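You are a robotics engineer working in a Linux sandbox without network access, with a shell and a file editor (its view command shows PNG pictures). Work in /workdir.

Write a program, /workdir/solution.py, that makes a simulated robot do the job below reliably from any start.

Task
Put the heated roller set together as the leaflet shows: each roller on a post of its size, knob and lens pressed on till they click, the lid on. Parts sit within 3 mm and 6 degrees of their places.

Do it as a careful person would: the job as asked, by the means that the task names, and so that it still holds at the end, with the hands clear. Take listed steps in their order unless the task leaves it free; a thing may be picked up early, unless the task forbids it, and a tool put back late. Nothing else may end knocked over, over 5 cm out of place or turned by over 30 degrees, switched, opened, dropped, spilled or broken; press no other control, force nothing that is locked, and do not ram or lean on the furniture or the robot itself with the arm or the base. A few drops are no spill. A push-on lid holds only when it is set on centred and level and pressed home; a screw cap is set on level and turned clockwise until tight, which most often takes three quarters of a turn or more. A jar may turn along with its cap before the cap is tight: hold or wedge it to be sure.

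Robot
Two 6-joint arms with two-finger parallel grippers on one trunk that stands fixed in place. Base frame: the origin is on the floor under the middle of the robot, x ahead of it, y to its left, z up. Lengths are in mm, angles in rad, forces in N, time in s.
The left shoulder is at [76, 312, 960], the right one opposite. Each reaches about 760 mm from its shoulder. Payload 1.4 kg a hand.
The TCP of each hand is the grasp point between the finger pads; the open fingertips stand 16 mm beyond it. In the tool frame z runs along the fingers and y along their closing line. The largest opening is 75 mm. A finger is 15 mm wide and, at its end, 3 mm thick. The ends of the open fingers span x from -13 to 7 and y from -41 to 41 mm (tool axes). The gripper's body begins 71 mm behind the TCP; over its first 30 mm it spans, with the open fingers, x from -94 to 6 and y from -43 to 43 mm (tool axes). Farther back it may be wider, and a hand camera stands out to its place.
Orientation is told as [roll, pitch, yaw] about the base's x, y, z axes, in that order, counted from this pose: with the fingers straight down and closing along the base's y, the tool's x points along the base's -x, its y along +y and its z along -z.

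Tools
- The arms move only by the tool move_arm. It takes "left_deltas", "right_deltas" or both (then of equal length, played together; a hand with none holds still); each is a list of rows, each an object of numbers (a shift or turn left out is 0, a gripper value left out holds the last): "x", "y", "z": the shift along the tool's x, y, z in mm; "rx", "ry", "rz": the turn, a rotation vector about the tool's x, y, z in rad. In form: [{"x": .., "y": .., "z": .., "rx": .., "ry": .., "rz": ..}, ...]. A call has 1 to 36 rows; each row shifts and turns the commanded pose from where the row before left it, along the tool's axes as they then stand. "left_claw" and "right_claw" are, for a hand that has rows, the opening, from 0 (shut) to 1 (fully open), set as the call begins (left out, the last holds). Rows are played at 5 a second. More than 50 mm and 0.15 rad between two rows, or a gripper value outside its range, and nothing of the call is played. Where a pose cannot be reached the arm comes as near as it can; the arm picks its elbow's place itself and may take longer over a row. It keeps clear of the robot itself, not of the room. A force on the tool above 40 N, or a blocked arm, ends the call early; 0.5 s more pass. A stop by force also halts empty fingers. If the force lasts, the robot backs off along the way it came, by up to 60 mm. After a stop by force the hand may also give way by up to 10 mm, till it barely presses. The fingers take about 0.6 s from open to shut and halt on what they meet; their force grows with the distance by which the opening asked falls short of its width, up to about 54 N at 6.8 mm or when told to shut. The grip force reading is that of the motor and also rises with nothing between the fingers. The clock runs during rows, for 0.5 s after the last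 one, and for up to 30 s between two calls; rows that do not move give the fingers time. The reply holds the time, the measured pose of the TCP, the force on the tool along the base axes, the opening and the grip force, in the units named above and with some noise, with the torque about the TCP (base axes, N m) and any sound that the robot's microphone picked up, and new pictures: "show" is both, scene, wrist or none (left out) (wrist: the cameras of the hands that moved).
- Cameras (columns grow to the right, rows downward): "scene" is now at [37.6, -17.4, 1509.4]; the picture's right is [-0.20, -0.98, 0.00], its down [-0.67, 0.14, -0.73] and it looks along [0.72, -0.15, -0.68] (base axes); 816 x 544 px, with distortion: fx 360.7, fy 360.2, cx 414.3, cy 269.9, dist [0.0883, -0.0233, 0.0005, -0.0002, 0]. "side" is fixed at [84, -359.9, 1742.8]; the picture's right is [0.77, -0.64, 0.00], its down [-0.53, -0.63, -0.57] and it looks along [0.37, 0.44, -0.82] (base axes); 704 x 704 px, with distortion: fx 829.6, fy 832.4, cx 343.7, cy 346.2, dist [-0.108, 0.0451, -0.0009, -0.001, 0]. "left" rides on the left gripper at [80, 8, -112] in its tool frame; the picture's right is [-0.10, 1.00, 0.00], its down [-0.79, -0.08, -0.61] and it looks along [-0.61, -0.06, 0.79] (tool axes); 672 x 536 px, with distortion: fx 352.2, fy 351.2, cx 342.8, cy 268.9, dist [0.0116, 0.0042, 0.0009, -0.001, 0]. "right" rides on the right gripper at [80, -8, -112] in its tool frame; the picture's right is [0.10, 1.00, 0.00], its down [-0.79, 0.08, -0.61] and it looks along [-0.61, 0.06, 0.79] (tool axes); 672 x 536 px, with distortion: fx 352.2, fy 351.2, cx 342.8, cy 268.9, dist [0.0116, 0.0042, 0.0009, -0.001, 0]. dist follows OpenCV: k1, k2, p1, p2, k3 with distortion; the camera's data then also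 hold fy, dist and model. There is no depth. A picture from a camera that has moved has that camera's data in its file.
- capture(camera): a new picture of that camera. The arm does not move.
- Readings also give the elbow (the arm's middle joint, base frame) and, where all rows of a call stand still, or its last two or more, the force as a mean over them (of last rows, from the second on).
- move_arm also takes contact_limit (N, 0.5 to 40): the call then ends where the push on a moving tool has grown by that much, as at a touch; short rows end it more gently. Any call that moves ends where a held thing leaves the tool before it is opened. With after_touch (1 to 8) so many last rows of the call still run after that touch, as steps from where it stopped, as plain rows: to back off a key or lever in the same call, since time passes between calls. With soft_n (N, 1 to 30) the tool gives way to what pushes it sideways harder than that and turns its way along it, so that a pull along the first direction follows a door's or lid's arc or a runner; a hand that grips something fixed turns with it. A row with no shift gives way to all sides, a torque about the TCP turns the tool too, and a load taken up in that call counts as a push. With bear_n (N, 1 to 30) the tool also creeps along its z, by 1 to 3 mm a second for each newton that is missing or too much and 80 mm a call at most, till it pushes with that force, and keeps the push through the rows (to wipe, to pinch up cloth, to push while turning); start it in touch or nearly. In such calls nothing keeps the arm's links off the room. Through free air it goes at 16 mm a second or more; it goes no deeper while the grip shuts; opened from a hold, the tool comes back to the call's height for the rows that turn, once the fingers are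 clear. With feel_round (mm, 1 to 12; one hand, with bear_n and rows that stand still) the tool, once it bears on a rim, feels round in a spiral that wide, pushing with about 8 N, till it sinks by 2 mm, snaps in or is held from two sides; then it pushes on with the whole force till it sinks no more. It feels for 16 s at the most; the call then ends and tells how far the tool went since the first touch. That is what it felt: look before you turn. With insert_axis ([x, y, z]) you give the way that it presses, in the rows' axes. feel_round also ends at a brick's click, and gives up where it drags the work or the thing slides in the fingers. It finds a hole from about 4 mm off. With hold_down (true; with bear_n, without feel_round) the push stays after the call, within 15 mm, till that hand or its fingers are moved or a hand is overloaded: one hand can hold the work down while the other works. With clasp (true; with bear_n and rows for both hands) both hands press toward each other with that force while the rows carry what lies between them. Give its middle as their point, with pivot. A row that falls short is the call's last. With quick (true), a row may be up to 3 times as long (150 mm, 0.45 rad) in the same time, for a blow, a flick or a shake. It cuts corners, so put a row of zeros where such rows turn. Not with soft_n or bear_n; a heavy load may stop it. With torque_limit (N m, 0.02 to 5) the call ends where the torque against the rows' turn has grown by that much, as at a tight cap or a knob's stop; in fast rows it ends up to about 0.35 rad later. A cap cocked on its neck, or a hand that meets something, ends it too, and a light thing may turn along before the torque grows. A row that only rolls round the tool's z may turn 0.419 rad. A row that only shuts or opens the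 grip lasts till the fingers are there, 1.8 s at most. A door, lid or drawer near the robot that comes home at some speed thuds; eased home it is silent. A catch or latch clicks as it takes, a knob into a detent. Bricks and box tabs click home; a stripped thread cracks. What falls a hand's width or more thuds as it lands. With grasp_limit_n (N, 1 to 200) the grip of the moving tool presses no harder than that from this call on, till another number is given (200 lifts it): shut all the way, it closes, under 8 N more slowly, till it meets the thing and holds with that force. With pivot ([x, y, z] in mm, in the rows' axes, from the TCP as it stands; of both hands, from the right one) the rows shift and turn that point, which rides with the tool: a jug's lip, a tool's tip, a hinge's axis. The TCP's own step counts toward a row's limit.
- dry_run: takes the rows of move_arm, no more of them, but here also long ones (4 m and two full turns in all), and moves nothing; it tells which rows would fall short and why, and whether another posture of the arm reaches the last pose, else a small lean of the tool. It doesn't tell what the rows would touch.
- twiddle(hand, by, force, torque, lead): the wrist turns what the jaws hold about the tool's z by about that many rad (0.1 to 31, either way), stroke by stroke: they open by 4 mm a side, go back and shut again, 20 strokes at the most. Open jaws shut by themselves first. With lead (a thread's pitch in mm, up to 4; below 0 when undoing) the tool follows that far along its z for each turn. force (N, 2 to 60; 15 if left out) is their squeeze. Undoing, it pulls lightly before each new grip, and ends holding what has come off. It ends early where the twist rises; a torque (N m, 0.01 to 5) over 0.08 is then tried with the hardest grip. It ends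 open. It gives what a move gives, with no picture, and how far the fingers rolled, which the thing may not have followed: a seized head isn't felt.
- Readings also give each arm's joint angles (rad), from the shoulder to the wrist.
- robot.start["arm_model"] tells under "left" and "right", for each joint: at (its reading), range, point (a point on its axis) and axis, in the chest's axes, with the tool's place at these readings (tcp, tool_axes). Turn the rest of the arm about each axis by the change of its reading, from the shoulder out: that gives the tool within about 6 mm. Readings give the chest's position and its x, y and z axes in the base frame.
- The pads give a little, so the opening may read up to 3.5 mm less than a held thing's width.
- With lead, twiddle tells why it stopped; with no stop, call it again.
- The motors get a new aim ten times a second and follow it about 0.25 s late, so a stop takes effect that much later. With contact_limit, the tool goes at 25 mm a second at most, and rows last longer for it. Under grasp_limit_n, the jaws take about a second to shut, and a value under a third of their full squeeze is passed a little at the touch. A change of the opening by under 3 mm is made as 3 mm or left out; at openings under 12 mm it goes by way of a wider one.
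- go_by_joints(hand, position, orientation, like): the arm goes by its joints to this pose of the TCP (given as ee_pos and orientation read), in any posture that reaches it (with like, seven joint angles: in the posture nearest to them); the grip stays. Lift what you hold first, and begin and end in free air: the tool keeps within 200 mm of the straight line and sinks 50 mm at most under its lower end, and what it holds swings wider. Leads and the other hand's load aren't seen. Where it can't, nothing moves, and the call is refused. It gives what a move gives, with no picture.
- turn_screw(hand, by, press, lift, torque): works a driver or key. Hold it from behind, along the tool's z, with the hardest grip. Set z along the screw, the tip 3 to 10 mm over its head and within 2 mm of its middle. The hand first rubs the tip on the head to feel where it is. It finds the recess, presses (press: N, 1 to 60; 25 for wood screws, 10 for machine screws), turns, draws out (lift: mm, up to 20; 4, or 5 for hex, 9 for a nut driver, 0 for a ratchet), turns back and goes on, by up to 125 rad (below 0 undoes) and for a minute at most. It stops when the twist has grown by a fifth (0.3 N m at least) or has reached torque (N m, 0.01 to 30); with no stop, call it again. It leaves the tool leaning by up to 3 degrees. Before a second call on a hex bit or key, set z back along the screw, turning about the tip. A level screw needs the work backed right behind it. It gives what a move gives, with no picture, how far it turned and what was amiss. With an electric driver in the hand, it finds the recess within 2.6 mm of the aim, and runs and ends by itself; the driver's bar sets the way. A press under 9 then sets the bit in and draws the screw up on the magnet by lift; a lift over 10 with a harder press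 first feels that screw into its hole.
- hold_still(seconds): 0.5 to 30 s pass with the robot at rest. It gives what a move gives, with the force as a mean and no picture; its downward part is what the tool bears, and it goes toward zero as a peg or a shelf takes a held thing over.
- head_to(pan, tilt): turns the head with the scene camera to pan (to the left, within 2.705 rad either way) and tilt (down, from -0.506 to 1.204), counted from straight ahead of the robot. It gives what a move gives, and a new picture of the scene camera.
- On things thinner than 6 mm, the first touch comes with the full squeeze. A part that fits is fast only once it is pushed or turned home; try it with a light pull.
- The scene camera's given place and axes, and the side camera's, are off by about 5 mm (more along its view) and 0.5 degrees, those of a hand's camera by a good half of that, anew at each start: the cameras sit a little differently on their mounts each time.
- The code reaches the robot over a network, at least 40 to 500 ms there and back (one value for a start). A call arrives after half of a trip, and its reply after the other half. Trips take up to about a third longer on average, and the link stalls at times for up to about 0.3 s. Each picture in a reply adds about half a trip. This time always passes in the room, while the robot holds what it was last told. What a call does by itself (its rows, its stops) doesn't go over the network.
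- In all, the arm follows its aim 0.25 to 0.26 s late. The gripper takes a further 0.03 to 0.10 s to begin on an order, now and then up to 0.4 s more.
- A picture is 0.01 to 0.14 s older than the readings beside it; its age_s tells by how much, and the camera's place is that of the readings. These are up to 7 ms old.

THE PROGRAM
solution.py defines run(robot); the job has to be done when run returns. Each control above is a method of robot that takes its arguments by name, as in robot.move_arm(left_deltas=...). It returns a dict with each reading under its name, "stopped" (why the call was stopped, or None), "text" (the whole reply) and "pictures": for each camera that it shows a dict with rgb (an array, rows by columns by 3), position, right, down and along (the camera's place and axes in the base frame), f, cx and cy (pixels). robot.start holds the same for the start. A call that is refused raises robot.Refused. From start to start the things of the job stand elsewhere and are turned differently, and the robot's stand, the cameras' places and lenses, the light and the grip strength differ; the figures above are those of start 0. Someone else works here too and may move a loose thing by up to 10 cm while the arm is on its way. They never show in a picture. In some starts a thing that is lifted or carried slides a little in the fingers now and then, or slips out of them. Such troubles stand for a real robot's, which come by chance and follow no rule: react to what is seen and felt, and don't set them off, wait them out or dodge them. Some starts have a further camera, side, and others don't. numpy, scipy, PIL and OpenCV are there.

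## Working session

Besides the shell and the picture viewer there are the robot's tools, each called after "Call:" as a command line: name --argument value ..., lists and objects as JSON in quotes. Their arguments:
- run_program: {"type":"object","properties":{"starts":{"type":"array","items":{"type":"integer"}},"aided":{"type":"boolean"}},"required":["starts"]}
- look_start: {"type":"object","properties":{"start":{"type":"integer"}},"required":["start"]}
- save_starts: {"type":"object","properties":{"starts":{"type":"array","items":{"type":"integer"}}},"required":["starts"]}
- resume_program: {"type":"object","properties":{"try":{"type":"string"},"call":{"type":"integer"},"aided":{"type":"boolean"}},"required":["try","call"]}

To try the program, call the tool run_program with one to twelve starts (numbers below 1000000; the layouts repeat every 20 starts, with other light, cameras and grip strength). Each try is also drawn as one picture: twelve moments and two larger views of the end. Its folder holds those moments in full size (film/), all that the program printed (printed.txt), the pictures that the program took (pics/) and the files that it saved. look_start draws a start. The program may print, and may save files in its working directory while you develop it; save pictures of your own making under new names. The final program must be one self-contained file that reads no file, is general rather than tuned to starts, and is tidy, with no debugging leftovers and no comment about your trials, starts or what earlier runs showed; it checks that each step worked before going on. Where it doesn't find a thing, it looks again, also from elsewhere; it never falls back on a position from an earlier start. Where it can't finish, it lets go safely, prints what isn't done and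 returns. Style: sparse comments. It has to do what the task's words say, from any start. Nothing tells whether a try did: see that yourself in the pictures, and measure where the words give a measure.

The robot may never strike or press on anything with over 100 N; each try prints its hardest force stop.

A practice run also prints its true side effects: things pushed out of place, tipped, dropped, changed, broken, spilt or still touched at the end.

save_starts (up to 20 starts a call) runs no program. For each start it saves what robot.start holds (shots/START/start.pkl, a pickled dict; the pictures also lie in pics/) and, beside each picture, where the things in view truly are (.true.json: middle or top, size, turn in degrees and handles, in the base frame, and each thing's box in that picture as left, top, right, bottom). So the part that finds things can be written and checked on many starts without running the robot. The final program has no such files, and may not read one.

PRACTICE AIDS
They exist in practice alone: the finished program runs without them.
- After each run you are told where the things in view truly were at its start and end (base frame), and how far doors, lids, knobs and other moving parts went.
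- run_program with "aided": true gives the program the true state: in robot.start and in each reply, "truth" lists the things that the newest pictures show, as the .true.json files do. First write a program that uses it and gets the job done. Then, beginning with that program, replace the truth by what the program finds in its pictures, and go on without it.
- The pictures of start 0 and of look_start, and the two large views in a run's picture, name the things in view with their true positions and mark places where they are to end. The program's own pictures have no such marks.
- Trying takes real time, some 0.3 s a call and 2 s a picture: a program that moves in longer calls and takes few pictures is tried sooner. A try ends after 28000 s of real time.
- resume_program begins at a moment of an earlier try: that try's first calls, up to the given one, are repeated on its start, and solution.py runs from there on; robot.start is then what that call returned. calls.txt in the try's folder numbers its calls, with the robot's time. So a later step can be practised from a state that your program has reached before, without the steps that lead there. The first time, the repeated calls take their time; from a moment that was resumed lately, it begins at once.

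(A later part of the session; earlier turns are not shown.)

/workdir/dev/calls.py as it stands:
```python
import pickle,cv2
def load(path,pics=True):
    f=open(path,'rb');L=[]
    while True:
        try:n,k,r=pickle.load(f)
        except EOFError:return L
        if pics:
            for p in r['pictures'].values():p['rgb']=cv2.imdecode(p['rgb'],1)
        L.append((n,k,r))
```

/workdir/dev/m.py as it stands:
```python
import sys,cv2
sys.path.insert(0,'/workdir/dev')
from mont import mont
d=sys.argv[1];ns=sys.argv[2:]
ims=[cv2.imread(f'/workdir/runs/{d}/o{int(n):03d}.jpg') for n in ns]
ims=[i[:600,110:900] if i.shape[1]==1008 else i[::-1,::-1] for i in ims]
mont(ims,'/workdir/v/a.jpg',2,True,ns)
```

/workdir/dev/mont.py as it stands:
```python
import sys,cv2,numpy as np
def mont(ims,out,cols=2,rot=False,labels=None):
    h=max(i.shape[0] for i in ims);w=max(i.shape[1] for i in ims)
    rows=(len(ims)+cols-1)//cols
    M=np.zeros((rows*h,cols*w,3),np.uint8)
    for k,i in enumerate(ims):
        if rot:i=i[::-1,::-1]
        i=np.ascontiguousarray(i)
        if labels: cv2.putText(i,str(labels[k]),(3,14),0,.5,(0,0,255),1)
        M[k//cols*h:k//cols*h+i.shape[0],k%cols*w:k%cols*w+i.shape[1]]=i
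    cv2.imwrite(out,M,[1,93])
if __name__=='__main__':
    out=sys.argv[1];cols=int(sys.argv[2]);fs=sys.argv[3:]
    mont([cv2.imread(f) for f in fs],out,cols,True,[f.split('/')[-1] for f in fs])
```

Call:
run_program --starts '[0,3,8,13]' --aided true

```text
start 0: the program ran to its end; ended at 1982 s after 884 calls; force stops 0; side effects: none; picture: runs/022_start0/film.png
truly, at the start (base frame, mm): large roller middle [503.0, 257.0, 779.0], turned 180.0 degrees; large roller middle [503.0, 187.0, 779.0], turned 180.0 degrees; medium roller middle [503.0, 119.0, 779.0], turned 180.0 degrees; medium roller middle [503.0, 55.0, 779.0], turned 180.0 degrees; small roller middle [503.0, -45.0, 779.0], turned 180.0 degrees; small roller middle [503.0, -103.0, 779.0], turned 180.0 degrees; pin cup middle [503.0, -197.0, 774.0], turned 180.0 degrees; roller lid middle [661.0, -110.0, 793.0], turned -90.0 degrees; heat knob middle [553.0, -140.0, 757.0], turned 180.0 degrees; lamp lens middle [563.0, -200.0, 758.0], turned 180.0 degrees; hair towel middle [576.0, 576.0, 763.0], its own corners [[556.0, 567.0, 745.0], [682.0, 479.0, 748.0], [667.0, 660.0, 745.0], [465.0, 712.0, 745.0]], 33% lying open
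truly, at the end (base frame, mm): large roller middle [441.0, 255.0, 766.0], turned -92.0 degrees; large roller middle [626.0, 228.0, 815.0], turned -171.0 degrees; medium roller middle [626.0, 178.0, 815.0], turned -161.0 degrees; medium roller middle [686.0, 178.0, 815.0], turned -172.0 degrees; small roller middle [686.0, 134.0, 815.0], turned -147.0 degrees; small roller middle [626.0, 133.0, 815.0], turned 94.0 degrees; pin cup middle [655.0, 90.0, 810.0], turned -122.0 degrees; roller lid middle [646.0, -108.0, 793.0], turned -88.0 degrees; heat knob middle [505.0, 167.0, 757.0], turned 83.0 degrees; lamp lens middle [574.0, 234.0, 794.0], turned 48.0 degrees; green work board middle [576.0, 24.0, 744.0], turned -90.0 degrees; roller heater middle [640.0, 159.0, 791.0], turned -90.0 degrees; hair towel middle [576.0, 576.0, 763.0], its own corners [[556.0, 567.0, 745.0], [682.0, 479.0, 748.0], [667.0, 660.0, 745.0], [465.0, 712.0, 745.0]], 33% lying open
DROP large roller 68 143 26
Trying again: the large roller has slipped out.
Trying again: no hand can take the large roller to its place.
Trying again: no hand can take the large roller to its place.
Trying again: no hand can take the large roller to its place.
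Trying again: no hand can take the large roller to its place.
Trying again: no hand can take the large roller to its place.
GAVE UP no hand can take the large roller to its place
DROP large roller 25 87 27
Trying again: the large roller has slipped out.
DROP medium roller 32 53 12
Trying again: the medium roller has slipped out.
DROP medium roller 56 16 20
Trying again: the medium roller has slipped out.
DROP small roller 29 295 11
Trying again: the small roller has slipped out.
DROP small roller 69 199 33
Trying again: the small roller has slipped out.
DROP pin cup 23 284 10
Trying again: the pin cup has slipped out.
DROP lens 38 106 25
Trying again: the lens has slipped out.
Trying again: the lens is not where it was.
DROP knob 62 117 18
Trying again: the knob has slipped out.
Trying again: the knob does not go in.
Trying again: the knob does not go in.
Trying again: the knob does not go in.
Trying again: the knob does not go in.
Trying again: the knob is not where it was.
GAVE UP the knob does not go in
DROP lid 56 5 4
Trying again: the lid has slipped out.
Trying again: the right arm was held up.
GAVE UP the right arm was held up
The hands could not be cleared: the right arm was held up.
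Not done: large roller, knob, lid.
calls 884 clock 1982.1 real 2540 cpu 305

start 3: the program ran to its end; ended at 1837 s after 633 calls; force stops 0; side effects: hr large0 on the floor; hr small1 on the floor; picture: runs/022_start3/film.png
truly, at the start (base frame, mm): large roller middle [503.0, 257.0, 779.0], turned 180.0 degrees; large roller middle [503.0, 187.0, 779.0], turned 180.0 degrees; medium roller middle [503.0, 119.0, 779.0], turned 180.0 degrees; medium roller middle [503.0, 55.0, 779.0], turned 180.0 degrees; small roller middle [503.0, -45.0, 779.0], turned 180.0 degrees; small roller middle [503.0, -103.0, 779.0], turned 180.0 degrees; pin cup middle [503.0, -197.0, 774.0], turned 180.0 degrees; roller lid middle [661.0, -110.0, 793.0], turned -90.0 degrees; heat knob middle [553.0, -140.0, 757.0], turned 180.0 degrees; lamp lens middle [563.0, -200.0, 758.0], turned 180.0 degrees; hair towel middle [576.0, 576.0, 763.0], its own corners [[556.0, 567.0, 745.0], [682.0, 479.0, 748.0], [667.0, 660.0, 745.0], [465.0, 712.0, 745.0]], 33% lying open
truly, at the end (base frame, mm): large roller middle [324.0, 499.0, 19.0], turned 43.0 degrees; large roller middle [469.0, 196.0, 767.0], turned -90.0 degrees; medium roller middle [526.0, 82.0, 763.0], turned -151.0 degrees; medium roller middle [536.0, 9.0, 764.0], turned 0.0 degrees; small roller middle [685.0, 133.0, 815.0], turned -154.0 degrees; small roller middle [455.0, -2.0, 13.0], turned 89.0 degrees; pin cup middle [654.0, 90.0, 810.0], turned -160.0 degrees; roller lid middle [654.0, 160.0, 829.0], turned -90.0 degrees; heat knob middle [573.0, 100.0, 793.0], turned -158.0 degrees; lamp lens middle [573.0, 235.0, 794.0], turned -145.0 degrees; hair towel middle [576.0, 576.0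, 763.0], its own corners [[556.0, 567.0, 745.0], [682.0, 479.0, 748.0], [667.0, 660.0, 745.0], [465.0, 712.0, 745.0]], 33% lying open
again: no hand can take the large roller to its place.
Trying again: no hand can take the large roller to its place.
Trying again: no hand can take the large roller to its place.
Trying again: no hand can take the large roller to its place.
Trying again: no hand can take the large roller to its place.
GAVE UP no hand can take the large roller to its place
DROP large roller 43 139 12
Trying again: the large roller has slipped out.
Trying again: no hand can take the large roller to its place.
Trying again: no hand can take the large roller to its place.
Trying again: no hand can take the large roller to its place.
Trying again: no hand can take the large roller to its place.
Trying again: no hand can take the large roller to its place.
GAVE UP no hand can take the large roller to its place
DROP medium roller 63 54 24
Trying again: the medium roller has slipped out.
Trying again: no hand can take the medium roller to its place.
Trying again: no hand can take the medium roller to its place.
Trying again: no hand can take the medium roller to its place.
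Trying again: no hand can take the medium roller to its place.
Trying again: no hand can take the medium roller to its place.
GAVE UP no hand can take the medium roller to its place
Trying again: the medium roller is not where it was.
Trying again: no hand can take the medium roller to its place.
Trying again: no hand can take the medium roller to its place.
Trying again: no hand can take the medium roller to its place.
Trying again: no hand can take the medium roller to its place.
Trying again: no hand can take the medium roller to its place.
GAVE UP no hand can take the medium roller to its place
DROP small roller 49 113 22
Trying again: the small roller has slipped out.
DROP small roller 58 356 29
Trying again: the small roller has slipped out.
Trying again: the small roller was not found.
Trying again: the small roller was not found.
Trying again: the small roller was not found.
Trying again: the small roller was not found.
Trying again: the small roller was not found.
GAVE UP the small roller was not found
DROP pin cup 21 290 20
Trying again: the pin cup has slipped out.
DROP lens 62 270 25
Trying again: the lens has slipped out.
Trying again: the lens is not where it was.
DROP knob 41 1 27
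Trying again: the knob has slipped out.
DROP lid 64 276 4
Trying again: the lid has slipped out.
Not done: large roller, large roller, medium roller, medium roller, small roller.
calls 633 clock 1837.2 real 2137 cpu 524

start 8: the program ran to its end; ended at 1219 s after 497 calls; force stops 0; side effects: none; picture: runs/022_start8/film.png
truly, at the start (base frame, mm): large roller middle [503.0, 257.0, 779.0], turned 180.0 degrees; large roller middle [503.0, 187.0, 779.0], turned 180.0 degrees; medium roller middle [503.0, 119.0, 779.0], turned 180.0 degrees; medium roller middle [503.0, 55.0, 779.0], turned 180.0 degrees; small roller middle [503.0, -45.0, 779.0], turned 180.0 degrees; small roller middle [503.0, -103.0, 779.0], turned 180.0 degrees; pin cup middle [503.0, -197.0, 774.0], turned 180.0 degrees; roller lid middle [661.0, -110.0, 793.0], turned -90.0 degrees; heat knob middle [553.0, -140.0, 757.0], turned 180.0 degrees; lamp lens middle [563.0, -200.0, 758.0], turned 180.0 degrees; hair towel middle [576.0, 576.0, 763.0], its own corners [[556.0, 567.0, 745.0], [682.0, 479.0, 748.0], [667.0, 660.0, 745.0], [465.0, 712.0, 745.0]], 33% lying open
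truly, at the end (base frame, mm): large roller middle [685.0, 228.0, 815.0], turned 179.0 degrees; large roller middle [625.0, 228.0, 815.0], turned -173.0 degrees; medium roller middle [685.0, 178.0, 815.0], turned -158.0 degrees; medium roller middle [625.0, 178.0, 815.0], turned -154.0 degrees; small roller middle [514.0, -15.0, 761.0], turned 141.0 degrees; small roller middle [625.0, 133.0, 815.0], turned -146.0 degrees; pin cup middle [655.0, 89.0, 810.0], turned -106.0 degrees; roller lid middle [654.0, 159.0, 829.0], turned -90.0 degrees; heat knob middle [574.0, 100.0, 793.0], turned -160.0 degrees; lamp lens middle [574.0, 235.0, 794.0], turned -32.0 degrees; hair towel middle [576.0, 576.0, 763.0], its own corners [[556.0, 567.0, 745.0], [682.0, 479.0, 748.0], [667.0, 660.0, 745.0], [465.0, 712.0, 745.0]], 33% lying open
DROP large roller 23 284 10
Trying again: the large roller has slipped out.
DROP large roller 38 106 25
Trying again: the large roller has slipped out.
DROP medium roller 62 117 18
Trying again: the medium roller has slipped out.
DROP medium roller 56 5 20
Trying again: the medium roller has slipped out.
DROP small roller 20 133 32
Trying again: the small roller has slipped out.
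Trying again: no hand can take the small roller to its place.
Trying again: no hand can take the small roller to its place.
Trying again: no hand can take the small roller to its place.
Trying again: no hand can take the small roller to its place.
Trying again: no hand can take the small roller to its place.
GAVE UP no hand can take the small roller to its place
DROP small roller 26 243 17
Trying again: the small roller has slipped out.
DROP pin cup 55 101 28
Trying again: the pin cup has slipped out.
DROP lens 53 173 16
Trying again: the lens has slipped out.
DROP knob 29 178 21
Trying again: the knob has slipped out.
DROP lid 64 98 3
Trying again: the lid has slipped out.
Trying again: the lid is not in the grip.
Trying again: the lid has slipped out.
Not done: small roller.
calls 497 clock 1218.4 real 1564 cpu 242

start 13: the program ran to its end; ended at 1173 s after 473 calls; force stops 1, the hardest at 51 N; side effects: none; picture: runs/022_start13/film.png
truly, at the start (base frame, mm): large roller middle [503.0, 257.0, 779.0], turned 180.0 degrees; large roller middle [503.0, 187.0, 779.0], turned 180.0 degrees; medium roller middle [503.0, 119.0, 779.0], turned 180.0 degrees; medium roller middle [503.0, 55.0, 779.0], turned 180.0 degrees; small roller middle [503.0, -45.0, 779.0], turned 180.0 degrees; small roller middle [503.0, -103.0, 779.0], turned 180.0 degrees; pin cup middle [503.0, -197.0, 774.0], turned 180.0 degrees; roller lid middle [661.0, -110.0, 793.0], turned -90.0 degrees; heat knob middle [553.0, -140.0, 757.0], turned 180.0 degrees; lamp lens middle [563.0, -200.0, 758.0], turned 180.0 degrees; hair towel middle [576.0, 576.0, 763.0], its own corners [[556.0, 567.0, 745.0], [682.0, 479.0, 748.0], [667.0, 660.0, 745.0], [465.0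, 712.0, 745.0]], 33% lying open
truly, at the end (base frame, mm): large roller middle [685.0, 227.0, 815.0], turned -179.0 degrees; large roller middle [625.0, 228.0, 815.0], turned 178.0 degrees; medium roller middle [685.0, 178.0, 815.0], turned -160.0 degrees; medium roller middle [625.0, 178.0, 815.0], turned -154.0 degrees; small roller middle [521.0, 4.0, 761.0], turned 141.0 degrees; small roller middle [625.0, 134.0, 815.0], turned -145.0 degrees; pin cup middle [654.0, 90.0, 810.0], turned -111.0 degrees; roller lid middle [655.0, 159.0, 829.0], turned -90.0 degrees; heat knob middle [574.0, 100.0, 793.0], turned -159.0 degrees; lamp lens middle [574.0, 235.0, 794.0], turned -133.0 degrees; hair towel middle [576.0, 576.0, 763.0], its own corners [[556.0, 567.0, 745.0], [682.0, 479.0, 748.0], [667.0, 660.0, 745.0], [465.0, 712.0, 745.0]], 33% lying open
DROP large roller 49 113 22
Trying again: the large roller has slipped out.
DROP large roller 58 356 29
Trying again: the large roller has slipped out.
DROP medium roller 21 290 20
Trying again: the medium roller has slipped out.
DROP medium roller 62 270 25
Trying again: the medium roller has slipped out.
DROP small roller 41 1 27
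Trying again: the small roller has slipped out.
Trying again: no hand can take the small roller to its place.
Trying again: no hand can take the small roller to its place.
Trying again: no hand can take the small roller to its place.
Trying again: no hand can take the small roller to its place.
Trying again: no hand can take the small roller to its place.
GAVE UP no hand can take the small roller to its place
DROP small roller 64 276 21
Trying again: the small roller has slipped out.
DROP pin cup 20 158 33
Trying again: the pin cup has slipped out.
DROP lens 21 311 27
Trying again: the lens has slipped out.
Trying again: the right arm was held up.
DROP lid 51 350 2
Trying again: the lid has slipped out.
Not done: small roller.
calls 473 clock 1173.4 real 1515 cpu 241
```

```bash
cd /workdir; for s in 0 3 8 13; do echo == $s; grep -n "DROP\|landed\|^plan\|GAVE\|STOPPED" runs/022_start$s/log.txt | grep -v "held thing left" | cut -c1-170 | awk '!/plan press/' ; done
```

```text
== 0
4:plan large roller left 0.7 [48.  -6.7 -7.1] False
11:DROP large roller 68 143 26
12:  landed [([440.0, 255.0, 766.0], 92, -92.0), ([503.0, 187.0, 779.0], 0, 180.0)]
35:GAVE UP no hand can take the large roller to its place
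36:plan large roller left 0.2 [ 36.  -15.9  -8.3] False
43:DROP large roller 25 87 27
44:  landed [([440.0, 255.0, 766.0], 92, -92.0), ([486.0, 187.0, 779.0], 0, -178.0)]
49:plan large roller left 0.5 [ 44.  -16.5  -8.4] False
65:plan medium roller left 1.4 [ 48.  -30.5  -2. ] False
72:DROP medium roller 32 53 12
73:  landed [([503.0, 119.0, 779.0], 0, 180.0), ([496.0, 62.0, 779.0], 0, -180.0)]
79:plan medium roller left 1.8 [ 56.  -10.   -1.8] False
97:plan medium roller left 0.5 [ 36.  -23.7  -3.2] False
104:DROP medium roller 56 16 20
105:  landed [([500.0, 131.0, 779.0], 0, 180.0), ([684.0, 178.0, 815.0], 0, -172.0)]
110:plan medium roller left 0.8 [ 44.  -22.4  -3.1] False
126:plan small roller left 1.3 [ 52.  -39.1  -5.6] False
133:DROP small roller 29 295 11
134:  landed [([506.0, -40.0, 779.0], 0, -180.0), ([503.0, -103.0, 779.0], 0, 180.0)]
139:plan small roller left 1.9 [ 60.  -38.4  -5.6] False
157:plan small roller left 0.6 [ 40.  -43.3  -7.2] False
164:DROP small roller 69 199 33
165:  landed [([685.0, 134.0, 815.0], 0, -147.0), ([486.0, -73.0, 761.0], 90, -159.0)]
187:plan small roller left 7.1 [-60.  -68.5  57.5] (array([520.3, 203.5, 763.9]), -122)
197:plan small roller left 4.8 [  60.  -122.9   -7. ] False
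213:plan pin cup left 2.7 [ 60. -49.  25.] False
220:DROP pin cup 23 284 10
221:  landed [([507.0, -194.0, 774.0], 0, 180.0)]
226:plan pin cup left 3.3 [ 52.  -48.5  10.1] False
243:plan lens right 4.5 [32.  13.3 40.8] (array([503.4,  57. , 750.4]), -7)
250:DROP lens 38 106 25
251:  landed [([533.0, -206.0, 755.0], 90, 99.0)]
267:plan lens right 6.7 [-75.    5.9  89.3] (array([ 518.6, -188.3,  756.7]), -91)
278:plan lens right 4.6 [24.  14.2 33.5] (array([518.4, -18. , 749.7]), -13)
299:plan lens right 9.6 [ 52.  -92.4  40.8] (array([503.4,  57. , 749.5]), -7)
309:plan lens left 1.9 [ 20.  -30.5  -7.8] False
339:plan knob left 2.2 [ 52.  -42.4 -22. ] False
347:DROP knob 62 117 18
348:  landed [([510.0, -158.0, 757.0], 180, 52.0)]
353:plan knob left 2.0 [ 44.  -46.2 -22. ] False
396:plan knob left 0.9 [ 28.  -17.5 -22. ] False
439:plan knob left 1.3 [ 36.  -17.6 -22. ] False
484:plan knob left 2.1 [ 28.  -17.7 -22. ] False
525:plan knob right 2.2 [52.  49.  39.9] False
532:plan knob left 1.7 [ 20.  -17.7 -22. ] False
592:GAVE UP the knob does not go in
596:plan lid right 6.1 [ 52.    1.7 -16.7] (array([533.4, -63. , 750.6]), -17)
603:DROP lid 56 5 4
604:  landed [([646.0, -108.0, 793.0], 0, -88.0)]
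609:GAVE UP the right arm was held up
== 3
3:plan large roller left 0.7 [ 48.  -15.7  -7.6] False
10:DROP large roller 46 269 34
11:  landed [([503.0, 257.0, 779.0], 0, 180.0), ([468.0, 192.0, 767.0], 90, -91.0)]
34:GAVE UP no hand can take the large roller to its place
35:plan large roller left 0.2 [36.  -6.7 -8.1] False
42:DROP large roller 43 139 12
43:  landed [([333.0, 345.0, 599.0], 127, -85.0), ([468.0, 155.0, 767.0], 90, 90.0)]
74:GAVE UP no hand can take the large roller to its place
75:plan medium roller left 1.3 [ 52.   -3.4 -11.8] False
86:DROP medium roller 63 54 24
87:  landed [([525.0, 82.0, 763.0], 89, -151.0), ([507.0, 9.0, 764.0], 90, -180.0)]
161:GAVE UP no hand can take the medium roller to its place
162:plan medium roller left 0.2 [ 36.  -30.5 -13.4] False
195:GAVE UP no hand can take the medium roller to its place
196:plan small roller left 1.2 [ 52.  -39.5 -16.1] False
203:DROP small roller 49 113 22
204:  landed [([488.0, -47.0, 779.0], 0, -178.0), ([503.0, -103.0, 779.0], 0, 180.0)]
210:plan small roller left 1.6 [ 60.  -40.7 -16.1] False
226:plan small roller left 0.3 [ 40.  -43.8 -17.7] False
233:DROP small roller 58 356 29
234:  landed [([684.0, 133.0, 815.0], 0, -154.0), ([334.0, 16.0, 561.0], 46, 144.0)]
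901:GAVE UP the small roller was not found
902:plan pin cup left 1.1 [ 52.  -50.5 -21.6] False
909:DROP pin cup 21 290 20
910:  landed [([507.0, -184.0, 774.0], 0, -178.0)]
919:plan pin cup left 1.8 [ 60.  -49.6 -31.6] False
937:plan lens right 4.8 [24.  12.2 27.9] (array([513.3, -79.5, 751.2]), -19)
944:DROP lens 62 270 25
945:  landed [([582.0, -195.0, 755.0], 92, 104.0)]
959:plan lens right 8.7 [132.   23.3 104.2] (array([ 515.7, -208.9,  758.2]), 104)
970:plan lens right 9.8 [ 52.  103.9  27.9] (array([513.3, -79.5, 751.5]), -19)
982:plan lens left 2.5 [ 36.  -41.4  -9.4] False
999:plan lens left 1.9 [ 20.  -41.3  -9.3] False
1042:plan knob right 2.1 [48.  19.2 39.1] False
1051:DROP knob 41 1 27
1052:  landed [([556.0, -141.0, 757.0], 0, -178.0)]
1061:plan knob left 2.4 [ 48.  -43.9 -23.6] False
1102:plan lid right 6.1 [ 48.   -0.9 -25.9] (array([ 513.3, -169.5,  751.2]), -26)
1111:DROP lid 64 276 4
1112:  landed [([650.0, -117.0, 793.0], 0, -90.0)]
1120:plan lid right 6.6 [ 56.   -0.8 -25.9] (array([ 513.3, -169.5,  751.2]), -26)
1132:plan lid left 1.7 [ 52.  -27.2  -0.9] False
== 8
3:plan large roller left 1.0 [52.  -7.1 -8. ] False
10:DROP large roller 23 284 10
11:  landed [([505.0, 259.0, 779.0], 0, 180.0), ([503.0, 187.0, 779.0], 0, 180.0)]
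16:plan large roller left 1.6 [60.  -7.  -8.2] False
32:plan large roller left 0.2 [ 36.  -16.1  -8.9] False
39:DROP large roller 38 106 25
40:  landed [([684.0, 228.0, 815.0], 0, 179.0), ([484.0, 180.0, 779.0], 0, 179.0)]
45:plan large roller left 0.5 [ 44.  -17.6  -8.9] False
61:plan medium roller left 1.2 [ 52.  -24.   -2.6] False
68:DROP medium roller 62 117 18
69:  landed [([490.0, 113.0, 779.0], 0, 180.0), ([503.0, 55.0, 779.0], 0, 180.0)]
74:plan medium roller left 1.8 [ 60.  -25.5  -2.7] False
90:plan medium roller left 0.6 [ 40.  -30.8  -4. ] False
97:DROP medium roller 56 5 20
98:  landed [([685.0, 178.0, 815.0], 0, -158.0), ([497.0, 65.0, 779.0], 0, 180.0)]
103:plan medium roller left 0.9 [ 48.  -30.1  -4. ] False
119:plan small roller left 1.5 [ 56.  -39.6  -6.5] False
126:DROP small roller 20 133 32
127:  landed [([501.0, -42.0, 781.0], 28, 174.0), ([503.0, -103.0, 779.0], 0, 180.0)]
151:GAVE UP no hand can take the small roller to its place
152:plan small roller left 0.7 [ 44.  -44.   -8.2] False
159:DROP small roller 26 243 17
160:  landed [([520.0, -20.0, 761.0], 90, 141.0), ([511.0, -100.0, 779.0], 0, -179.0)]
165:plan small roller left 1.2 [ 52.  -43.3  -8.3] False
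181:plan pin cup right 2.4 [60.  14.  33.8] False
188:DROP pin cup 55 101 28
189:  landed [([488.0, -198.0, 774.0], 0, -180.0)]
194:plan pin cup left 2.7 [ 60.  -51.5  23.2] False
212:plan lens right 4.5 [28.  11.5 39.7] (array([513.3,  52.1, 749.3]), -7)
219:DROP lens 53 173 16
220:  landed [([556.0, -218.0, 755.0], 90, 171.0)]
239:plan lens right 9.9 [  52.  -100.9   39.7] (array([513.3,  52.1, 749.2]), -7)
249:plan lens left 2.0 [ 24.  -30.7 -10.1] False
279:plan knob right 2.0 [48.  18.4 38.3] False
286:DROP knob 29 178 21
287:  landed [([550.0, -146.0, 757.0], 0, -179.0)]
292:plan knob left 2.4 [ 52.  -44.8 -24. ] False
322:plan lid right 6.5 [ 48.   -1.4 -17.9] (array([603.3, -97.9, 749. ]), -18)
329:DROP lid 64 98 3
330:  landed [([636.0, -117.0, 793.0], 0, -94.0)]
335:plan lid right 7.0 [ 56.   -5.2 -17.9] (array([603.3, -97.9, 749. ]), -18)
347:plan lid left 2.2 [ 60.  -17.3  -1.6] False
357:plan lid left 3.4 [ 60.  -17.4  -1.6] False
371:plan lid left 2.2 [ 52.  -17.1  -1.6] False
== 13
3:plan large roller left 0.7 [48.  -7.2 -7.8] False
10:DROP large roller 49 113 22
11:  landed [([493.0, 251.0, 779.0], 0, -180.0), ([503.0, 187.0, 779.0], 0, 180.0)]
16:plan large roller left 1.2 [56.  -8.2 -7.8] False
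32:plan large roller left 0.2 [ 36.  -16.2  -8.7] False
39:DROP large roller 58 356 29
40:  landed [([684.0, 227.0, 815.0], 0, -179.0), ([499.0, 196.0, 779.0], 0, 171.0)]
45:plan large roller left 0.5 [ 44.  -15.2  -8.7] False
61:plan medium roller left 1.1 [ 48.  -24.2  -2.3] False
68:DROP medium roller 21 290 20
69:  landed [([511.0, 126.0, 779.0], 0, 179.0), ([503.0, 55.0, 779.0], 0, 180.0)]
74:plan medium roller left 1.5 [ 56.  -23.   -2.3] False
91:plan medium roller left 0.4 [ 36.  -30.8  -3.6] False
98:DROP medium roller 62 270 25
99:  landed [([685.0, 178.0, 815.0], 0, -160.0), ([514.0, 58.0, 779.0], 0, -180.0)]
104:plan medium roller left 0.7 [ 44.  -29.9  -3.6] False
120:plan small roller left 1.2 [ 52.  -39.7  -6.1] False
127:DROP small roller 41 1 27
128:  landed [([521.0, 4.0, 761.0], 90, 141.0), ([503.0, -103.0, 779.0], 0, 180.0)]
150:GAVE UP no hand can take the small roller to its place
151:plan small roller left 0.6 [ 40.  -43.9  -7.8] False
158:DROP small roller 64 276 21
159:  landed [([521.0, 4.0, 761.0], 90, 141.0), ([512.0, -98.0, 779.0], 0, -180.0)]
164:plan small roller left 1.0 [ 48.  -43.   -7.7] False
180:plan pin cup left 2.4 [ 60.  -49.8  24.3] False
187:DROP pin cup 20 158 33
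188:  landed [([497.0, -210.0, 774.0], 0, 173.0)]
193:plan pin cup left 3.1 [ 52.  -51.   24.2] False
222:plan lens right 5.0 [24.  12.9 27.6] (array([512.7, -82.5, 748.7]), -19)
229:DROP lens 21 311 27
230:  landed [([563.0, -195.0, 758.0], 0, -180.0)]
235:plan lens right 5.1 [32.  13.6 27.6] (array([512.7, -82.5, 748.8]), -19)
245:plan lens left 2.4 [ 32.  -42.2  -8.6] False
273:plan knob right 2.1 [48.  19.9 39.7] False
280:   #335 STOPPED stopped in row 11 (right hand): the force on the tool passed its limit at 51 N (the readings are from after the stop); the commanded pose is now the m
286:plan knob left 2.6 [ 52.  -49.6 -22.8] False
318:plan lid right 6.3 [ 48.    0.6 -25. ] (array([ 512.7, -157.5,  749.2]), -25)
327:DROP lid 51 350 2
328:  landed [([651.0, -107.0, 793.0], 0, -89.0)]
333:plan lid right 6.7 [ 56.    1.1 -25. ] (array([ 512.7, -157.5,  749. ]), -25)
345:plan lid left 1.8 [ 52.  -25.    0.4] False
```

```bash
cd /workdir; echo 13; sed -n 262,300p runs/022_start13/log.txt | cut -c1-230; echo 0; sed -n 592,620p runs/022_start0/log.txt | cut -c1-230; echo 8; sed -n 335,385p runs/022_start8/log.txt | cut -c1-230; cat dev/q.py
```

```text
13
    seated? [1.  0.1 1.2] [-0.9 -1. ] 47.4 (np.int64(23), np.float64(1.0))
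plan press left 20.0 -8.539443868976175
    look #316 l [ 1.5  2.9 -3.  -0.4 -0.7 -1.1] [-1.  -0.9 -0.3] hea:29/0.9 lar:12/1.0 lar:59/0.9 med:3/1.0 med:76/0.9 sma:72/1.0 pin:16/0.8 len:23/0.9 lid:39/0.9
    look #318 l [ 2.4  4.  -2.  -0.4 -0.6 -1.3] [-0.2  0.3  0.6] hea:30/1.0 lar:3/1.0 lar:27/1.0 med:49/0.9 sma:54/1.0 pin:17/0.6 len:26/0.9 lid:36/0.8
    align [-0.2  0.3 -3.1] None
    press 5 [-3.1  0.6  3.2] False [1.4 0.8 0.3]
   #322 heard snap
    press 17 [-0.1  0.3 15.5] True [ 0.1  1.4 -3.8]
    look #325 l [ 2.4  2.9 -1.7 -0.2 -0.6 -1.2] [-0.1 -0.9  0.9] hea:27/0.9 lar:13/1.0 lar:52/0.9 med:2/1.0 med:68/0.9 sma:71/1.0 pin:17/0.7 len:20/1.0 lid:61/0.7
    seated? [-0.4  0.6  1.4] [-2.6 -2.4] 47.7 (np.int64(20), np.float64(1.0))
    seated? [-0.4  0.6  1.4] [-2.6 -2.4] 47.7 (np.int64(20), np.float64(1.0))
plan knob right 2.1 [48.  19.9 39.7] False
    look #328 r [-0.9 -0.1 -1.7  0.  -0.5  0.1] [ 0.2 -0.5 -0.5] lar:9/0.6 med:19/0.7 med:27/0.7 sma:46/0.8 sma:47/0.4 pin:29/0.8 kno:61/0.8 lid:212/0.8
    look #330 r [-1.2 -0.3 -1.6 -0.  -0.5  0.1] [ 0.1 -0.8 -0.4] lar:2/0.5 med:12/0.8 med:16/1.0 sma:41/0.7 sma:33/0.6 pin:31/0.8 kno:66/0.7 lid:157/0.7
    align [ 3.  -0.1  3. ] None
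    grasp miss [-0.4 -0.9 -0.3]
    opening 24.9
    look #333 r [-1.1 -0.6 -2.2  0.1 -0.6  0.1] [ 0.  -1.1 -0.9] lar:3/1.0 med:5/0.4 med:16/0.9 sma:42/0.5 sma:30/0.7 pin:24/0.7 kno:44/0.6 lid:91/0.8
   #335 STOPPED stopped in row 11 (right hand): the force on the tool passed its limit at 51 N (the readings are from after the stop); the commanded pose is now the m
Trying again: the right arm was held up.
    look #337 r [-0.7  2.2 -2.1 -0.2 -0.6 -0.1] [-0.   2.1 -0.5] med:9/0.2 med:2/1.0 sma:33/0.3 sma:29/0.8 pin:26/0.7 kno:45/0.6 lid:135/0.8 | err [ 0.1  0.3 -0.4] tilt 1/1.3
    down [-0.8  2.5 -2.4] [0.3 0.6] [-0.4 -0.3  4.2]
    look #343 r [-1.1 -0.3 -1.5  0.  -0.6  0.2] [-0.2 -0.5 -0.1] med:18/0.3 med:7/0.3 sma:23/0.8 sma:37/0.5 pin:23/0.8 kno:64/0.9 lid:179/0.9
    look #346 l [ 2.2  3.6 -2.3 -0.2 -0.9 -1. ] [-0.3  0.2  0.1] hea:21/0.9 lar:43/0.8 lar:69/0.9 med:7/0.7 med:52/0.9 sma:58/0.7 sma:37/1.0 pin:30/0.5 len:16/0.9 kno:22/1.0 lid:103/0.9
plan knob left 2.6 [ 52.  -49.6 -22.8] False
    look #348 l [ 5.1  5.9 -0.9 -0.6 -0.4 -0.5] [2.4 1.2 2. ] kno:62/1.0 lid:115/0.7
    look #350 l [ 4.8  6.7 -1.  -0.7 -0.3 -0.5] [2.1 2.  2. ] kno:66/1.0 lid:101/0.8
    align [6.3 0.9 2.9] None
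    look #352 l [ 6.2  6.1 -0.3 -0.5 -0.2 -0.5] [3.6 1.4 2.7] kno:65/1.0 lid:87/0.8
    align [ 1.   4.1 -8.8] None
    grasp miss [ 0.4  0.6 -0.1]
    opening 24.8
    look #355 l [ 4.3  6.2 -1.  -0.6 -0.2 -0.5] [1.8 1.5 2.1] kno:52/0.7 lid:87/0.9
    look #357 l [ 3.1  3.4 -4.  -0.4 -0.4 -0.5] [ 0.1 -0.5 -0.5] hea:6/0.3 lar:40/0.7 lar:46/0.5 med:109/0.8 sma:58/0.8 sma:99/0.8 pin:23/0.1 kno:51/0.7 lid:172/0.9 | err [-1.8  1.7 -0.5] tilt 2/0.4
    look #361 l [ 1.4  1.7 -4.6 -0.3 -0.6 -0.4] [-1.6 -2.3 -0.9] hea:4/0.0 lar:35/1.0 lar:41/0.4 med:86/1.0 sma:62/0.6 sma:78/1.0 pin:30/0.3 kno:53/0.7 lid:161/1.0 | err [-2.   1.3 -0.3] tilt 2/0.3
    align [ 0.  -1.7  1.1] None
    look #364 l [ 1.4  1.6 -4.3 -0.2 -0.6 -0.3] [-1.6 -2.3 -0.7] hea:5/0.0 lar:35/1.0 lar:41/0.4 med:86/1.0 sma:59/0.8 sma:75/1.0 pin:29/0.3 kno:52/0.7 lid:162/1.0 | err [-2.1  0.8 -0.4] tilt 2/1.2
    align [-0.2 -0.  -0.1] None
    dipped [-0.6  0.6 -8.7]
0
GAVE UP the knob does not go in
    look #862 l [-0.8  8.3 -4.6  0.6 -1.8  1. ] [-0.  -1.7 -0.8] hea:25/1.0 lar:53/0.8 lar:28/0.8 len:21/1.0 kno:35/1.0 lid:80/1.0 | err [0.1 0.4 1. ] tilt 178/0.9
    down [ 2.6 -1.6  1.7] [-0.7  0.2] [-1.   0.3  2.9]
    look #868 l [ 0.1  9.1 -3.3  0.6 -1.9  1. ] [ 0.8 -1.   0.5] hea:25/1.0 lar:35/0.6 lar:27/1.0 sma:7/1.0 sma:28/0.9 pin:2/1.0 len:16/1.0 kno:55/1.0 lid:70/1.0
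plan lid right 6.1 [ 52.    1.7 -16.7] (array([533.4, -63. , 750.6]), -17)
    look #871 r [-10.9   8.8  -7.5  -2.5  -3.6   1.8] [ 1.2 -1.6 -4. ] lid:283/0.7
    look #873 r [-11.2   8.5  -7.4  -2.7  -3.8   1.9] [ 1.4 -1.8 -4.1] lid:263/0.7
    align [1.4 1.2 2.2] -0.4
    grasp miss [ 0.2 -0.1  1.8]
    opening 69.5
    look #876 r [-11.2   8.3  -8.1  -2.6  -3.8   2. ] [ 1.3 -2.  -4.8] lid:249/0.9
DROP lid 56 5 4
  landed [([646.0, -108.0, 793.0], 0, -88.0)]
Trying again: the lid has slipped out.
    look #881 r [-6.1 10.9 -2.9 -1.1 -4.   1.1] [ 4.9  3.  -0.3] hea:18/0.7 lar:36/0.9 med:2/1.0 med:34/1.0 sma:42/0.7 pin:3/0.7 len:10/0.7 kno:14/0.9
      try lid [653.6 -96.4 751.3] False 222.0 0.9
Trying again: the right arm was held up.
GAVE UP the right arm was held up
The hands could not be cleared: the right arm was held up.
Not done: large roller, knob, lid.
calls 884 clock 1982.1 real 2540 cpu 305
8
plan lid right 7.0 [ 56.   -5.2 -17.9] (array([603.3, -97.9, 749. ]), -18)
    look #396 r [  6.3 -19.5   7.3   1.8   1.3   2. ] [-0.5  0.7  0.3] lid:243/0.8
    look #398 r [  7.4 -20.7   7.3   2.1   1.3   2. ] [ 1.3 -0.4  0.9] lid:263/0.9
    align [-0.3 -2.9 -0.9] 0.1
    look #400 r [  7.  -20.9   7.3   2.1   1.3   2. ] [ 1.2 -0.5  1. ] lid:265/0.8
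    align [-0.5 -0.4 -1.1] 0.2
    grasp miss [ 1.1 -0.3  0. ]
    opening 69.6
    look #403 r [  5.4 -20.8   6.3   2.1   1.3   2. ] [-0.6 -0.2  0. ] lid:251/0.9
    look #405 r [  1.3 -19.5  10.7   2.4   0.9   1.6] [-0.5 -0.2  0. ] lid:251/0.9 | err [ 0.4  0.8 -0.6] tilt 2/1.7
    down [-0.7  0.1 -0.7] [0.3 0. ] [ 0.4 -0.4  4.2]
    look #411 r [  3.2 -18.3  11.1   2.4   0.7   1.2] [1.5 1.  0.4] lid:254/0.7
plan lid left 2.2 [ 60.  -17.3  -1.6] False
    look #414 l [ -7.1 -17.9  -7.    1.9  -3.9  -1.5] [ 0.4  2.2 -1.5] lid:253/0.7
    look #416 l [ -6.8 -20.5  -9.4   1.8  -3.9  -1.6] [ 1.2 -0.7 -3.2] lid:267/0.8
    align [-2.7 -1.1 -0.1] -0.3
    look #419 l [ -7.9 -20.9  -9.2   1.7  -4.1  -1.7] [ 0.6 -1.3 -2.8] lid:269/0.9
    align [ 1.1 -1.   0.4] -0.1
    grasp miss [ 3.  -5.1 12.6]
    opening 0.0
Trying again: the lid is not in the grip.
    look #430 l [-12.  -14.6  -3.3   0.2  -4.4  -0.4] [-1.  -1.3 -1.4] hea:32/0.9 lar:7/0.3 lar:64/0.9 med:44/1.0 med:77/0.9 sma:35/0.9 sma:68/1.0 pin:5/0.6 len:21/0.9 kno:27/1.0 lid:115/0.9
plan lid left 3.4 [ 60.  -17.4  -1.6] False
    look #432 l [ -8.4 -19.5  -6.4   1.6  -4.1  -1.2] [-0.8  0.4 -0.1] lid:254/0.7
    look #434 l [ -8.8 -22.5  -7.8   1.9  -4.   -1.4] [-0.5 -2.7 -1.2] lid:269/0.9
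    align [-3.5  0.1 -2.8] 0.4
    look #436 l [ -9.  -22.6  -7.8   2.   -4.   -1.3] [-0.7 -2.9 -1. ] lid:269/0.9
    align [-0.3  0.6 -0.5] 0.1
    grasp miss [-0.9 -0.7  0.7]
    opening 69.6
    look #439 l [ -8.9 -22.2  -8.    2.   -4.   -1.3] [-0.8 -2.3 -1.4] lid:255/0.9
   #440 STOPPED stopped in row 7 (left hand): the held thing left the tool; the commanded pose is now the measured one
Trying again: the lid has slipped out.
    look #443 r [  8.6 -16.2  -0.5   0.2   1.4   4. ] [-2.6 -0.6 -0.5] hea:18/0.9 lar:24/0.8 med:12/1.0 sma:45/0.9 sma:11/1.0 len:9/0.9 kno:20/0.9
      try lid [589.5 -90.8 749.5] False 294.0 0.91
    look #445 r [14.3 -7.1 -2.3 -0.7  1.3  4.2] [-2.2  1.2  0.4] sma:31/0.9 sma:6/0.7 pin:1/1.0 lid:277/0.9
plan lid left 2.2 [ 52.  -17.1  -1.6] False
    look #448 l [ -6.8 -17.9  -6.    1.8  -4.   -1.2] [-0.2  2.4 -1.1] lid:248/0.8
    look #450 l [ -6.3 -20.6  -8.    2.   -4.   -1.2] [ 0.7 -0.5 -2.5] lid:262/0.8
    align [-0.7 -1.9  3.1] 0.2
    grasp miss [ 0.3  1.4 -2.5]
    opening 69.6
    look #454 l [ -6.6 -20.7  -8.5   1.9  -4.   -1.2] [ 0.3 -0.6 -3.1] lid:249/0.9
    look #457 r [ 14.1 -14.9  -5.3   0.4   1.8   3.9] [ 0.1 -1.3 -1.7] hea:18/0.7 lar:18/0.9 med:17/0.9 sma:26/0.8 pin:16/0.4 len:9/0.8 kno:19/0.9 lid:144/0.6 | err [ 1.  1. -0.] tilt 2/2.0
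    look #461 r [ 14.3 -15.   -5.2   0.4   1.9   3.9] [ 0.2 -1.4 -1.6] hea:18/0.7 lar:18/0.8 med:16/1.0 sma:22/1.0 pin:12/0.7 len:9/0.8 kno:19/0.9 lid:146/0.6 | err [ 0.4 -0.   0. ] tilt 1/1.5
    align [-1.7  1.1 -0.4] 0.1
    look #464 r [ 14.3 -15.   -5.2   0.4   1.8   3.9] [ 0.2 -1.4 -1.6] hea:18/0.7 lar:18/0.9 med:17/0.9 sma:24/0.9 pin:13/0.6 len:9/0.9 kno:19/0.9 lid:148/0.6 | err [ 0.5 -0.4  0.1] tilt 1/1.4
    align [-0.6 -0.7  0.7] -0.2
    dipped [ 3.6 -1.3 -2.8]
    look #469 r [ 14.3 -15.   -5.3   0.5   1.8   3.9] [ 0.2 -1.4 -1.6] hea:18/0.7 len:9/0.8 kno:19/0.9 lid:147/0.8 | err [ 1.1  0.4 -1. ] tilt 0/0.3
    align [1.  1.2 0.5] 0.2
import sys,numpy as np
sys.path.insert(0,'/workdir/dev')
from calls import load
np.set_printoptions(precision=1,suppress=True,linewidth=200)
L=load(f'/workdir/runs/{sys.argv[1]}/calls.pkl',False);s=sys.argv[2];name=sys.argv[5] if len(sys.argv)>5 else 'xx'
for i in range(int(sys.argv[3]),int(sys.argv[4])+1):
    n,k,r=L[i];q=np.array(r[s+'_joint angles'])[[0,1,3,4,5,6]];q0=np.array(L[i-1][2][s+'_joint angles'])[[0,1,3,4,5,6]]
    t=[(x['centre'],x['tilt'],x['foot_top_z']) for x in r.get('truth',[]) if any(w in x['name'] for w in name.split(','))]
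    print(i,r['clock'],len(k.get(s+'_deltas',[])),'P' if r['pictures'] else ' ',np.array(r[s+'_ee_pos']),((q-q0)*1000).round().astype(int),r[s+'_opening'],np.array(r.get(s+'_mean force',[0])),r.get('heard',''),'STOP' if r['stopped'] else '',t)
```

```bash
cd /workdir; python3 dev/q.py 022_start13 right 328 343 knob; python3 dev/q.py 022_start0 right 876 884 lid;  python3 dev/q.py 022_start8 left 416 428 lid; python3 dev/q.py 022_start8 left 438 441 lid; python3 dev/m.py 022_start13 330 333 337 343
```

```text
328 865.0 1 P [ 543.7 -141.1  808.5] [ 0  0 -2  0  0 -2] 47.4 [-2.2 -0.7  0.5]   [([553.0, -140.0, 757.0], 0, [748.0, 766.0])]
329 867.1 4   [ 549.6 -140.3  791.5] [  2  59  -8 -63  11   0] 47.4 [-2.6 -1.1  0.8]   [([553.0, -140.0, 757.0], 0, [748.0, 766.0])]
330 868.0 1 P [ 550.1 -140.1  791.8] [ 0  0  0 -4  2  0] 47.4 [-2.3 -1.3  1.9]   [([553.0, -140.0, 757.0], 0, [748.0, 766.0])]
331 870.7 6   [ 546.7 -140.9  765.3] [  0  65  17 -75  -2  -4] 47.4 [ 0.  -0.3  1.2]   [([553.0, -140.0, 757.0], 0, [748.0, 766.0])]
332 873.0 6   [ 546.6 -140.5  765.2] [ 2  0  0  0  0 -1] 24.9 [-0.2 -0.3  1.5]   [([553.0, -141.0, 757.0], 0, [748.0, 766.0])]
333 873.9 1 P [ 546.5 -140.5  765.1] [0 0 0 0 0 0] 24.9 [ 0.1 -0.3  1.5]   [([553.0, -141.0, 757.0], 0, [748.0, 766.0])]
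334 876.6 7   [ 547.7 -139.9  806.3] [   1 -108  -21  128    3    0] 24.9 [ 0.  -0.4 -1.9]   [([554.0, -140.0, 797.0], 0, [788.0, 806.0])]
335 879.4 11   [ 533.6 -146.8  805.4] [  -73   123   410 -1016  -162   167] 24.9 [-16.   -9.7  36.3]  STOP [([543.0, -145.0, 802.0], 30, [786.0, 819.0])]
336 882.2 10   [ 506.8 -199.2  781.8] [ -14 -197 -131  817  183 -178] 24.9 [-0.5  0.4 -2.1]   [([512.0, -197.0, 773.0], 1, [764.0, 783.0])]
337 883.1 1 P [ 506.6 -199.4  781.7] [-2  0 -1  1  0  0] 24.9 [-0.7 -0.  -2.2]   [([512.0, -197.0, 773.0], 1, [764.0, 783.0])]
338 885.6 6   [ 504.3 -205.8  763.8] [-15  53  31 -96 -12   0] 24.9 [-2.1 -0.1  4.7]   [([511.0, -204.0, 757.0], 1, [748.0, 766.0])]
339 887.4 5   [ 503.6 -204.8  763.5] [1 1 2 0 0 0] 24.9 [-0.4 -0.3  4.2]   [([511.0, -204.0, 757.0], 1, [748.0, 766.0])]
340 889.3 6   [ 504.3 -203.7  764.5] [ 2 -1 -2 -1  0  0] 24.9 [-1.6 -0.5  1.8]   [([511.0, -204.0, 757.0], 1, [748.0, 767.0])]
341 891.4 6   [ 504.8 -204.2  764.7] [ 2  0  0  0  7 -2] 47.9 [-1.  -0.4  0.4]   [([511.0, -204.0, 757.0], 0, [748.0, 766.0])]
342 893.6 7   [ 506.3 -203.8  803.9] [   0 -126  -19  145   -2    0] 47.9 [-0.2 -0.5 -2. ]   [([511.0, -204.0, 757.0], 0, [748.0, 766.0])]
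343 894.5 1 P [ 506.4 -203.7  804. ] [0 0 0 1 0 0] 47.9 [-0.3 -0.2 -1.8]   [([511.0, -204.0, 757.0], 0, [748.0, 766.0])]
876 1964.6 1 P [ 660.8 -108.9  827.7] [0 0 0 0 0 0] 69.5 [-1.2 -1.1  3.2]   [([664.0, -110.0, 793.0], 0, [748.0, 838.0])]
877 1967.5 8   [ 655.4 -112.1  862.4] [ -2 -34 -98 178   0   0] 69.5 [ 0.4 -0.6 -2.8]   [([656.0, -114.0, 825.0], 3, [776.0, 875.0])]
878 1969.0 3   [ 651.  -115.3  854.2] [-19 -11  37  -9 -61  29] 69.5 [ 4.9  2.2 -1.4]   [([650.0, -112.0, 818.0], 5, [765.0, 870.0])]
879 1970.6 6   [ 650.7 -114.1  853.5] [ 2  4 -5  5  0 -1] 74.9 [-0.5 -0.3 -0.3]   [([646.0, -108.0, 793.0], 0, [748.0, 838.0])]
880 1974.8 11   [ 519.8 -150.4  955.1] [ -13   26 -620 1124 -176 -274] 74.9 [2.4 1.2 0.1]   [([646.0, -108.0, 793.0], 0, [748.0, 838.0])]
881 1975.9 1 P [ 520.2 -150.5  955.9] [ 0  0 -3  0  0 -2] 74.9 [2.6 1.2 0.5]   [([646.0, -108.0, 793.0], 0, [748.0, 838.0])]
882 1978.5 6   [ 528.  -147.4  975.8] [ -1 -18 -49  -7  -4   0] 74.9 [0]   [([646.0, -108.0, 793.0], 0, [748.0, 838.0])]
883 1980.9 20   [ 523.7 -149.   958.8] [ 0 32  7 16  0 -2] 74.9 [0]   [([646.0, -108.0, 793.0], 0, [748.0, 838.0])]
884 1982.1 24   [ 523.8 -148.   960.2] [ 1 -6  5 -7  0  0] 74.9 [0]   [([646.0, -108.0, 793.0], 0, [748.0, 838.0])]
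416 1051.9 1 P [601.6 -77.7 852.7] [ 0  0 -2 -1  0  0] 74.9 [-4.6  3.5  0.3]   [([603.0, -84.0, 793.0], 0, [748.0, 838.0])]
417 1053.5 3   [605.3 -77.5 857.2] [ -2   3 -14  -2   9 -19] 74.9 [-4.9  3.6  0.3]   [([603.0, -84.0, 793.0], 0, [748.0, 838.0])]
418 1054.9 3   [605.  -76.9 853. ] [ 0  9 -4  2  0 -5] 74.9 [-4.   3.5  0.2]   [([603.0, -84.0, 793.0], 0, [748.0, 838.0])]
419 1055.7 1 P [605.  -76.8 852.9] [0 0 0 0 0 0] 74.9 [-3.5  2.9  0.4]   [([603.0, -84.0, 793.0], 0, [748.0, 838.0])]
420 1058.0 6   [609.7 -81.9 841.9] [ -3  21  25 -82 -19  14] 74.9 [ 0.  -0.4  2. ]   [([603.0, -84.0, 793.0], 0, [748.0, 838.0])]
421 1059.7 5   [611.9 -81.8 841.8] [   0  -19   80 -119    7    7] 74.9 [ 3.8 -3.8  1.6]   [([603.0, -84.0, 793.0], 0, [748.0, 838.0])]
422 1061.4 5   [611.4 -82.  840.8] [  -2  -20   80 -110   -5   -9] 74.9 [ 3.6 -3.8  1.6]   [([603.0, -84.0, 793.0], 0, [748.0, 838.0])]
423 1063.1 5   [608.9 -83.9 840.6] [   5  -15   75 -110    1    0] 74.9 [ 5.2 -3.6  2. ]   [([602.0, -83.0, 793.0], 0, [748.0, 838.0])]
424 1064.6 4   [610.7 -81.1 839.3] [ -1   0  49 -94   9   0] 74.9 [ 1.3 -2.4  5. ]   [([602.0, -83.0, 793.0], 0, [748.0, 838.0])]
425 1066.1 4   [609.2 -83.  839.3] [  3  -2  37 -70   0   2] 74.9 [ 3.2 -2.5  3.9]   [([602.0, -83.0, 793.0], 0, [748.0, 838.0])]
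426 1068.4 6   [616.6 -61.3 835.1] [-17   0  16  -7  68  -2] 0.0 [1.6 0.8 5.4]   [([602.0, -86.0, 793.0], 0, [748.0, 838.0])]
427 1070.7 6   [607.1 -85.6 839.6] [ 22   0   0 -26 -59  14] 74.4 [ 1.5 -1.4  4.8]   [([599.0, -84.0, 793.0], 0, [748.0, 838.0])]
428 1073.0 8   [595.6 -75.2 845. ] [  0 -63  -2 178   0   0] 74.4 [ 0.5 -0.6 -1.7]   [([598.0, -82.0, 793.0], 0, [748.0, 838.0])]
438 1095.3 6   [598.  -74.5 828.2] [ 0  0  0  0 -2  2] 69.6 [-1.4  0.1  2.3]   [([598.0, -82.0, 793.0], 0, [748.0, 838.0])]
439 1096.2 1 P [598.  -74.5 828.2] [0 0 0 0 0 0] 69.6 [-1.6 -0.   3.3]   [([598.0, -82.0, 793.0], 0, [748.0, 838.0])]
440 1098.9 21   [598.2 -74.1 921.8] [  -3  -85 -225  325   -7    2] 0.0 [0]  STOP [([589.0, -77.0, 793.0], 0, [748.0, 838.0])]
441 1106.0 28   [276.3 382.  996. ] [ -977 -1079   995   911  -331  -527] 0.0 [-1.7 -1.  -1.3]   [([589.0, -77.0, 793.0], 0, [748.0, 838.0])]
```

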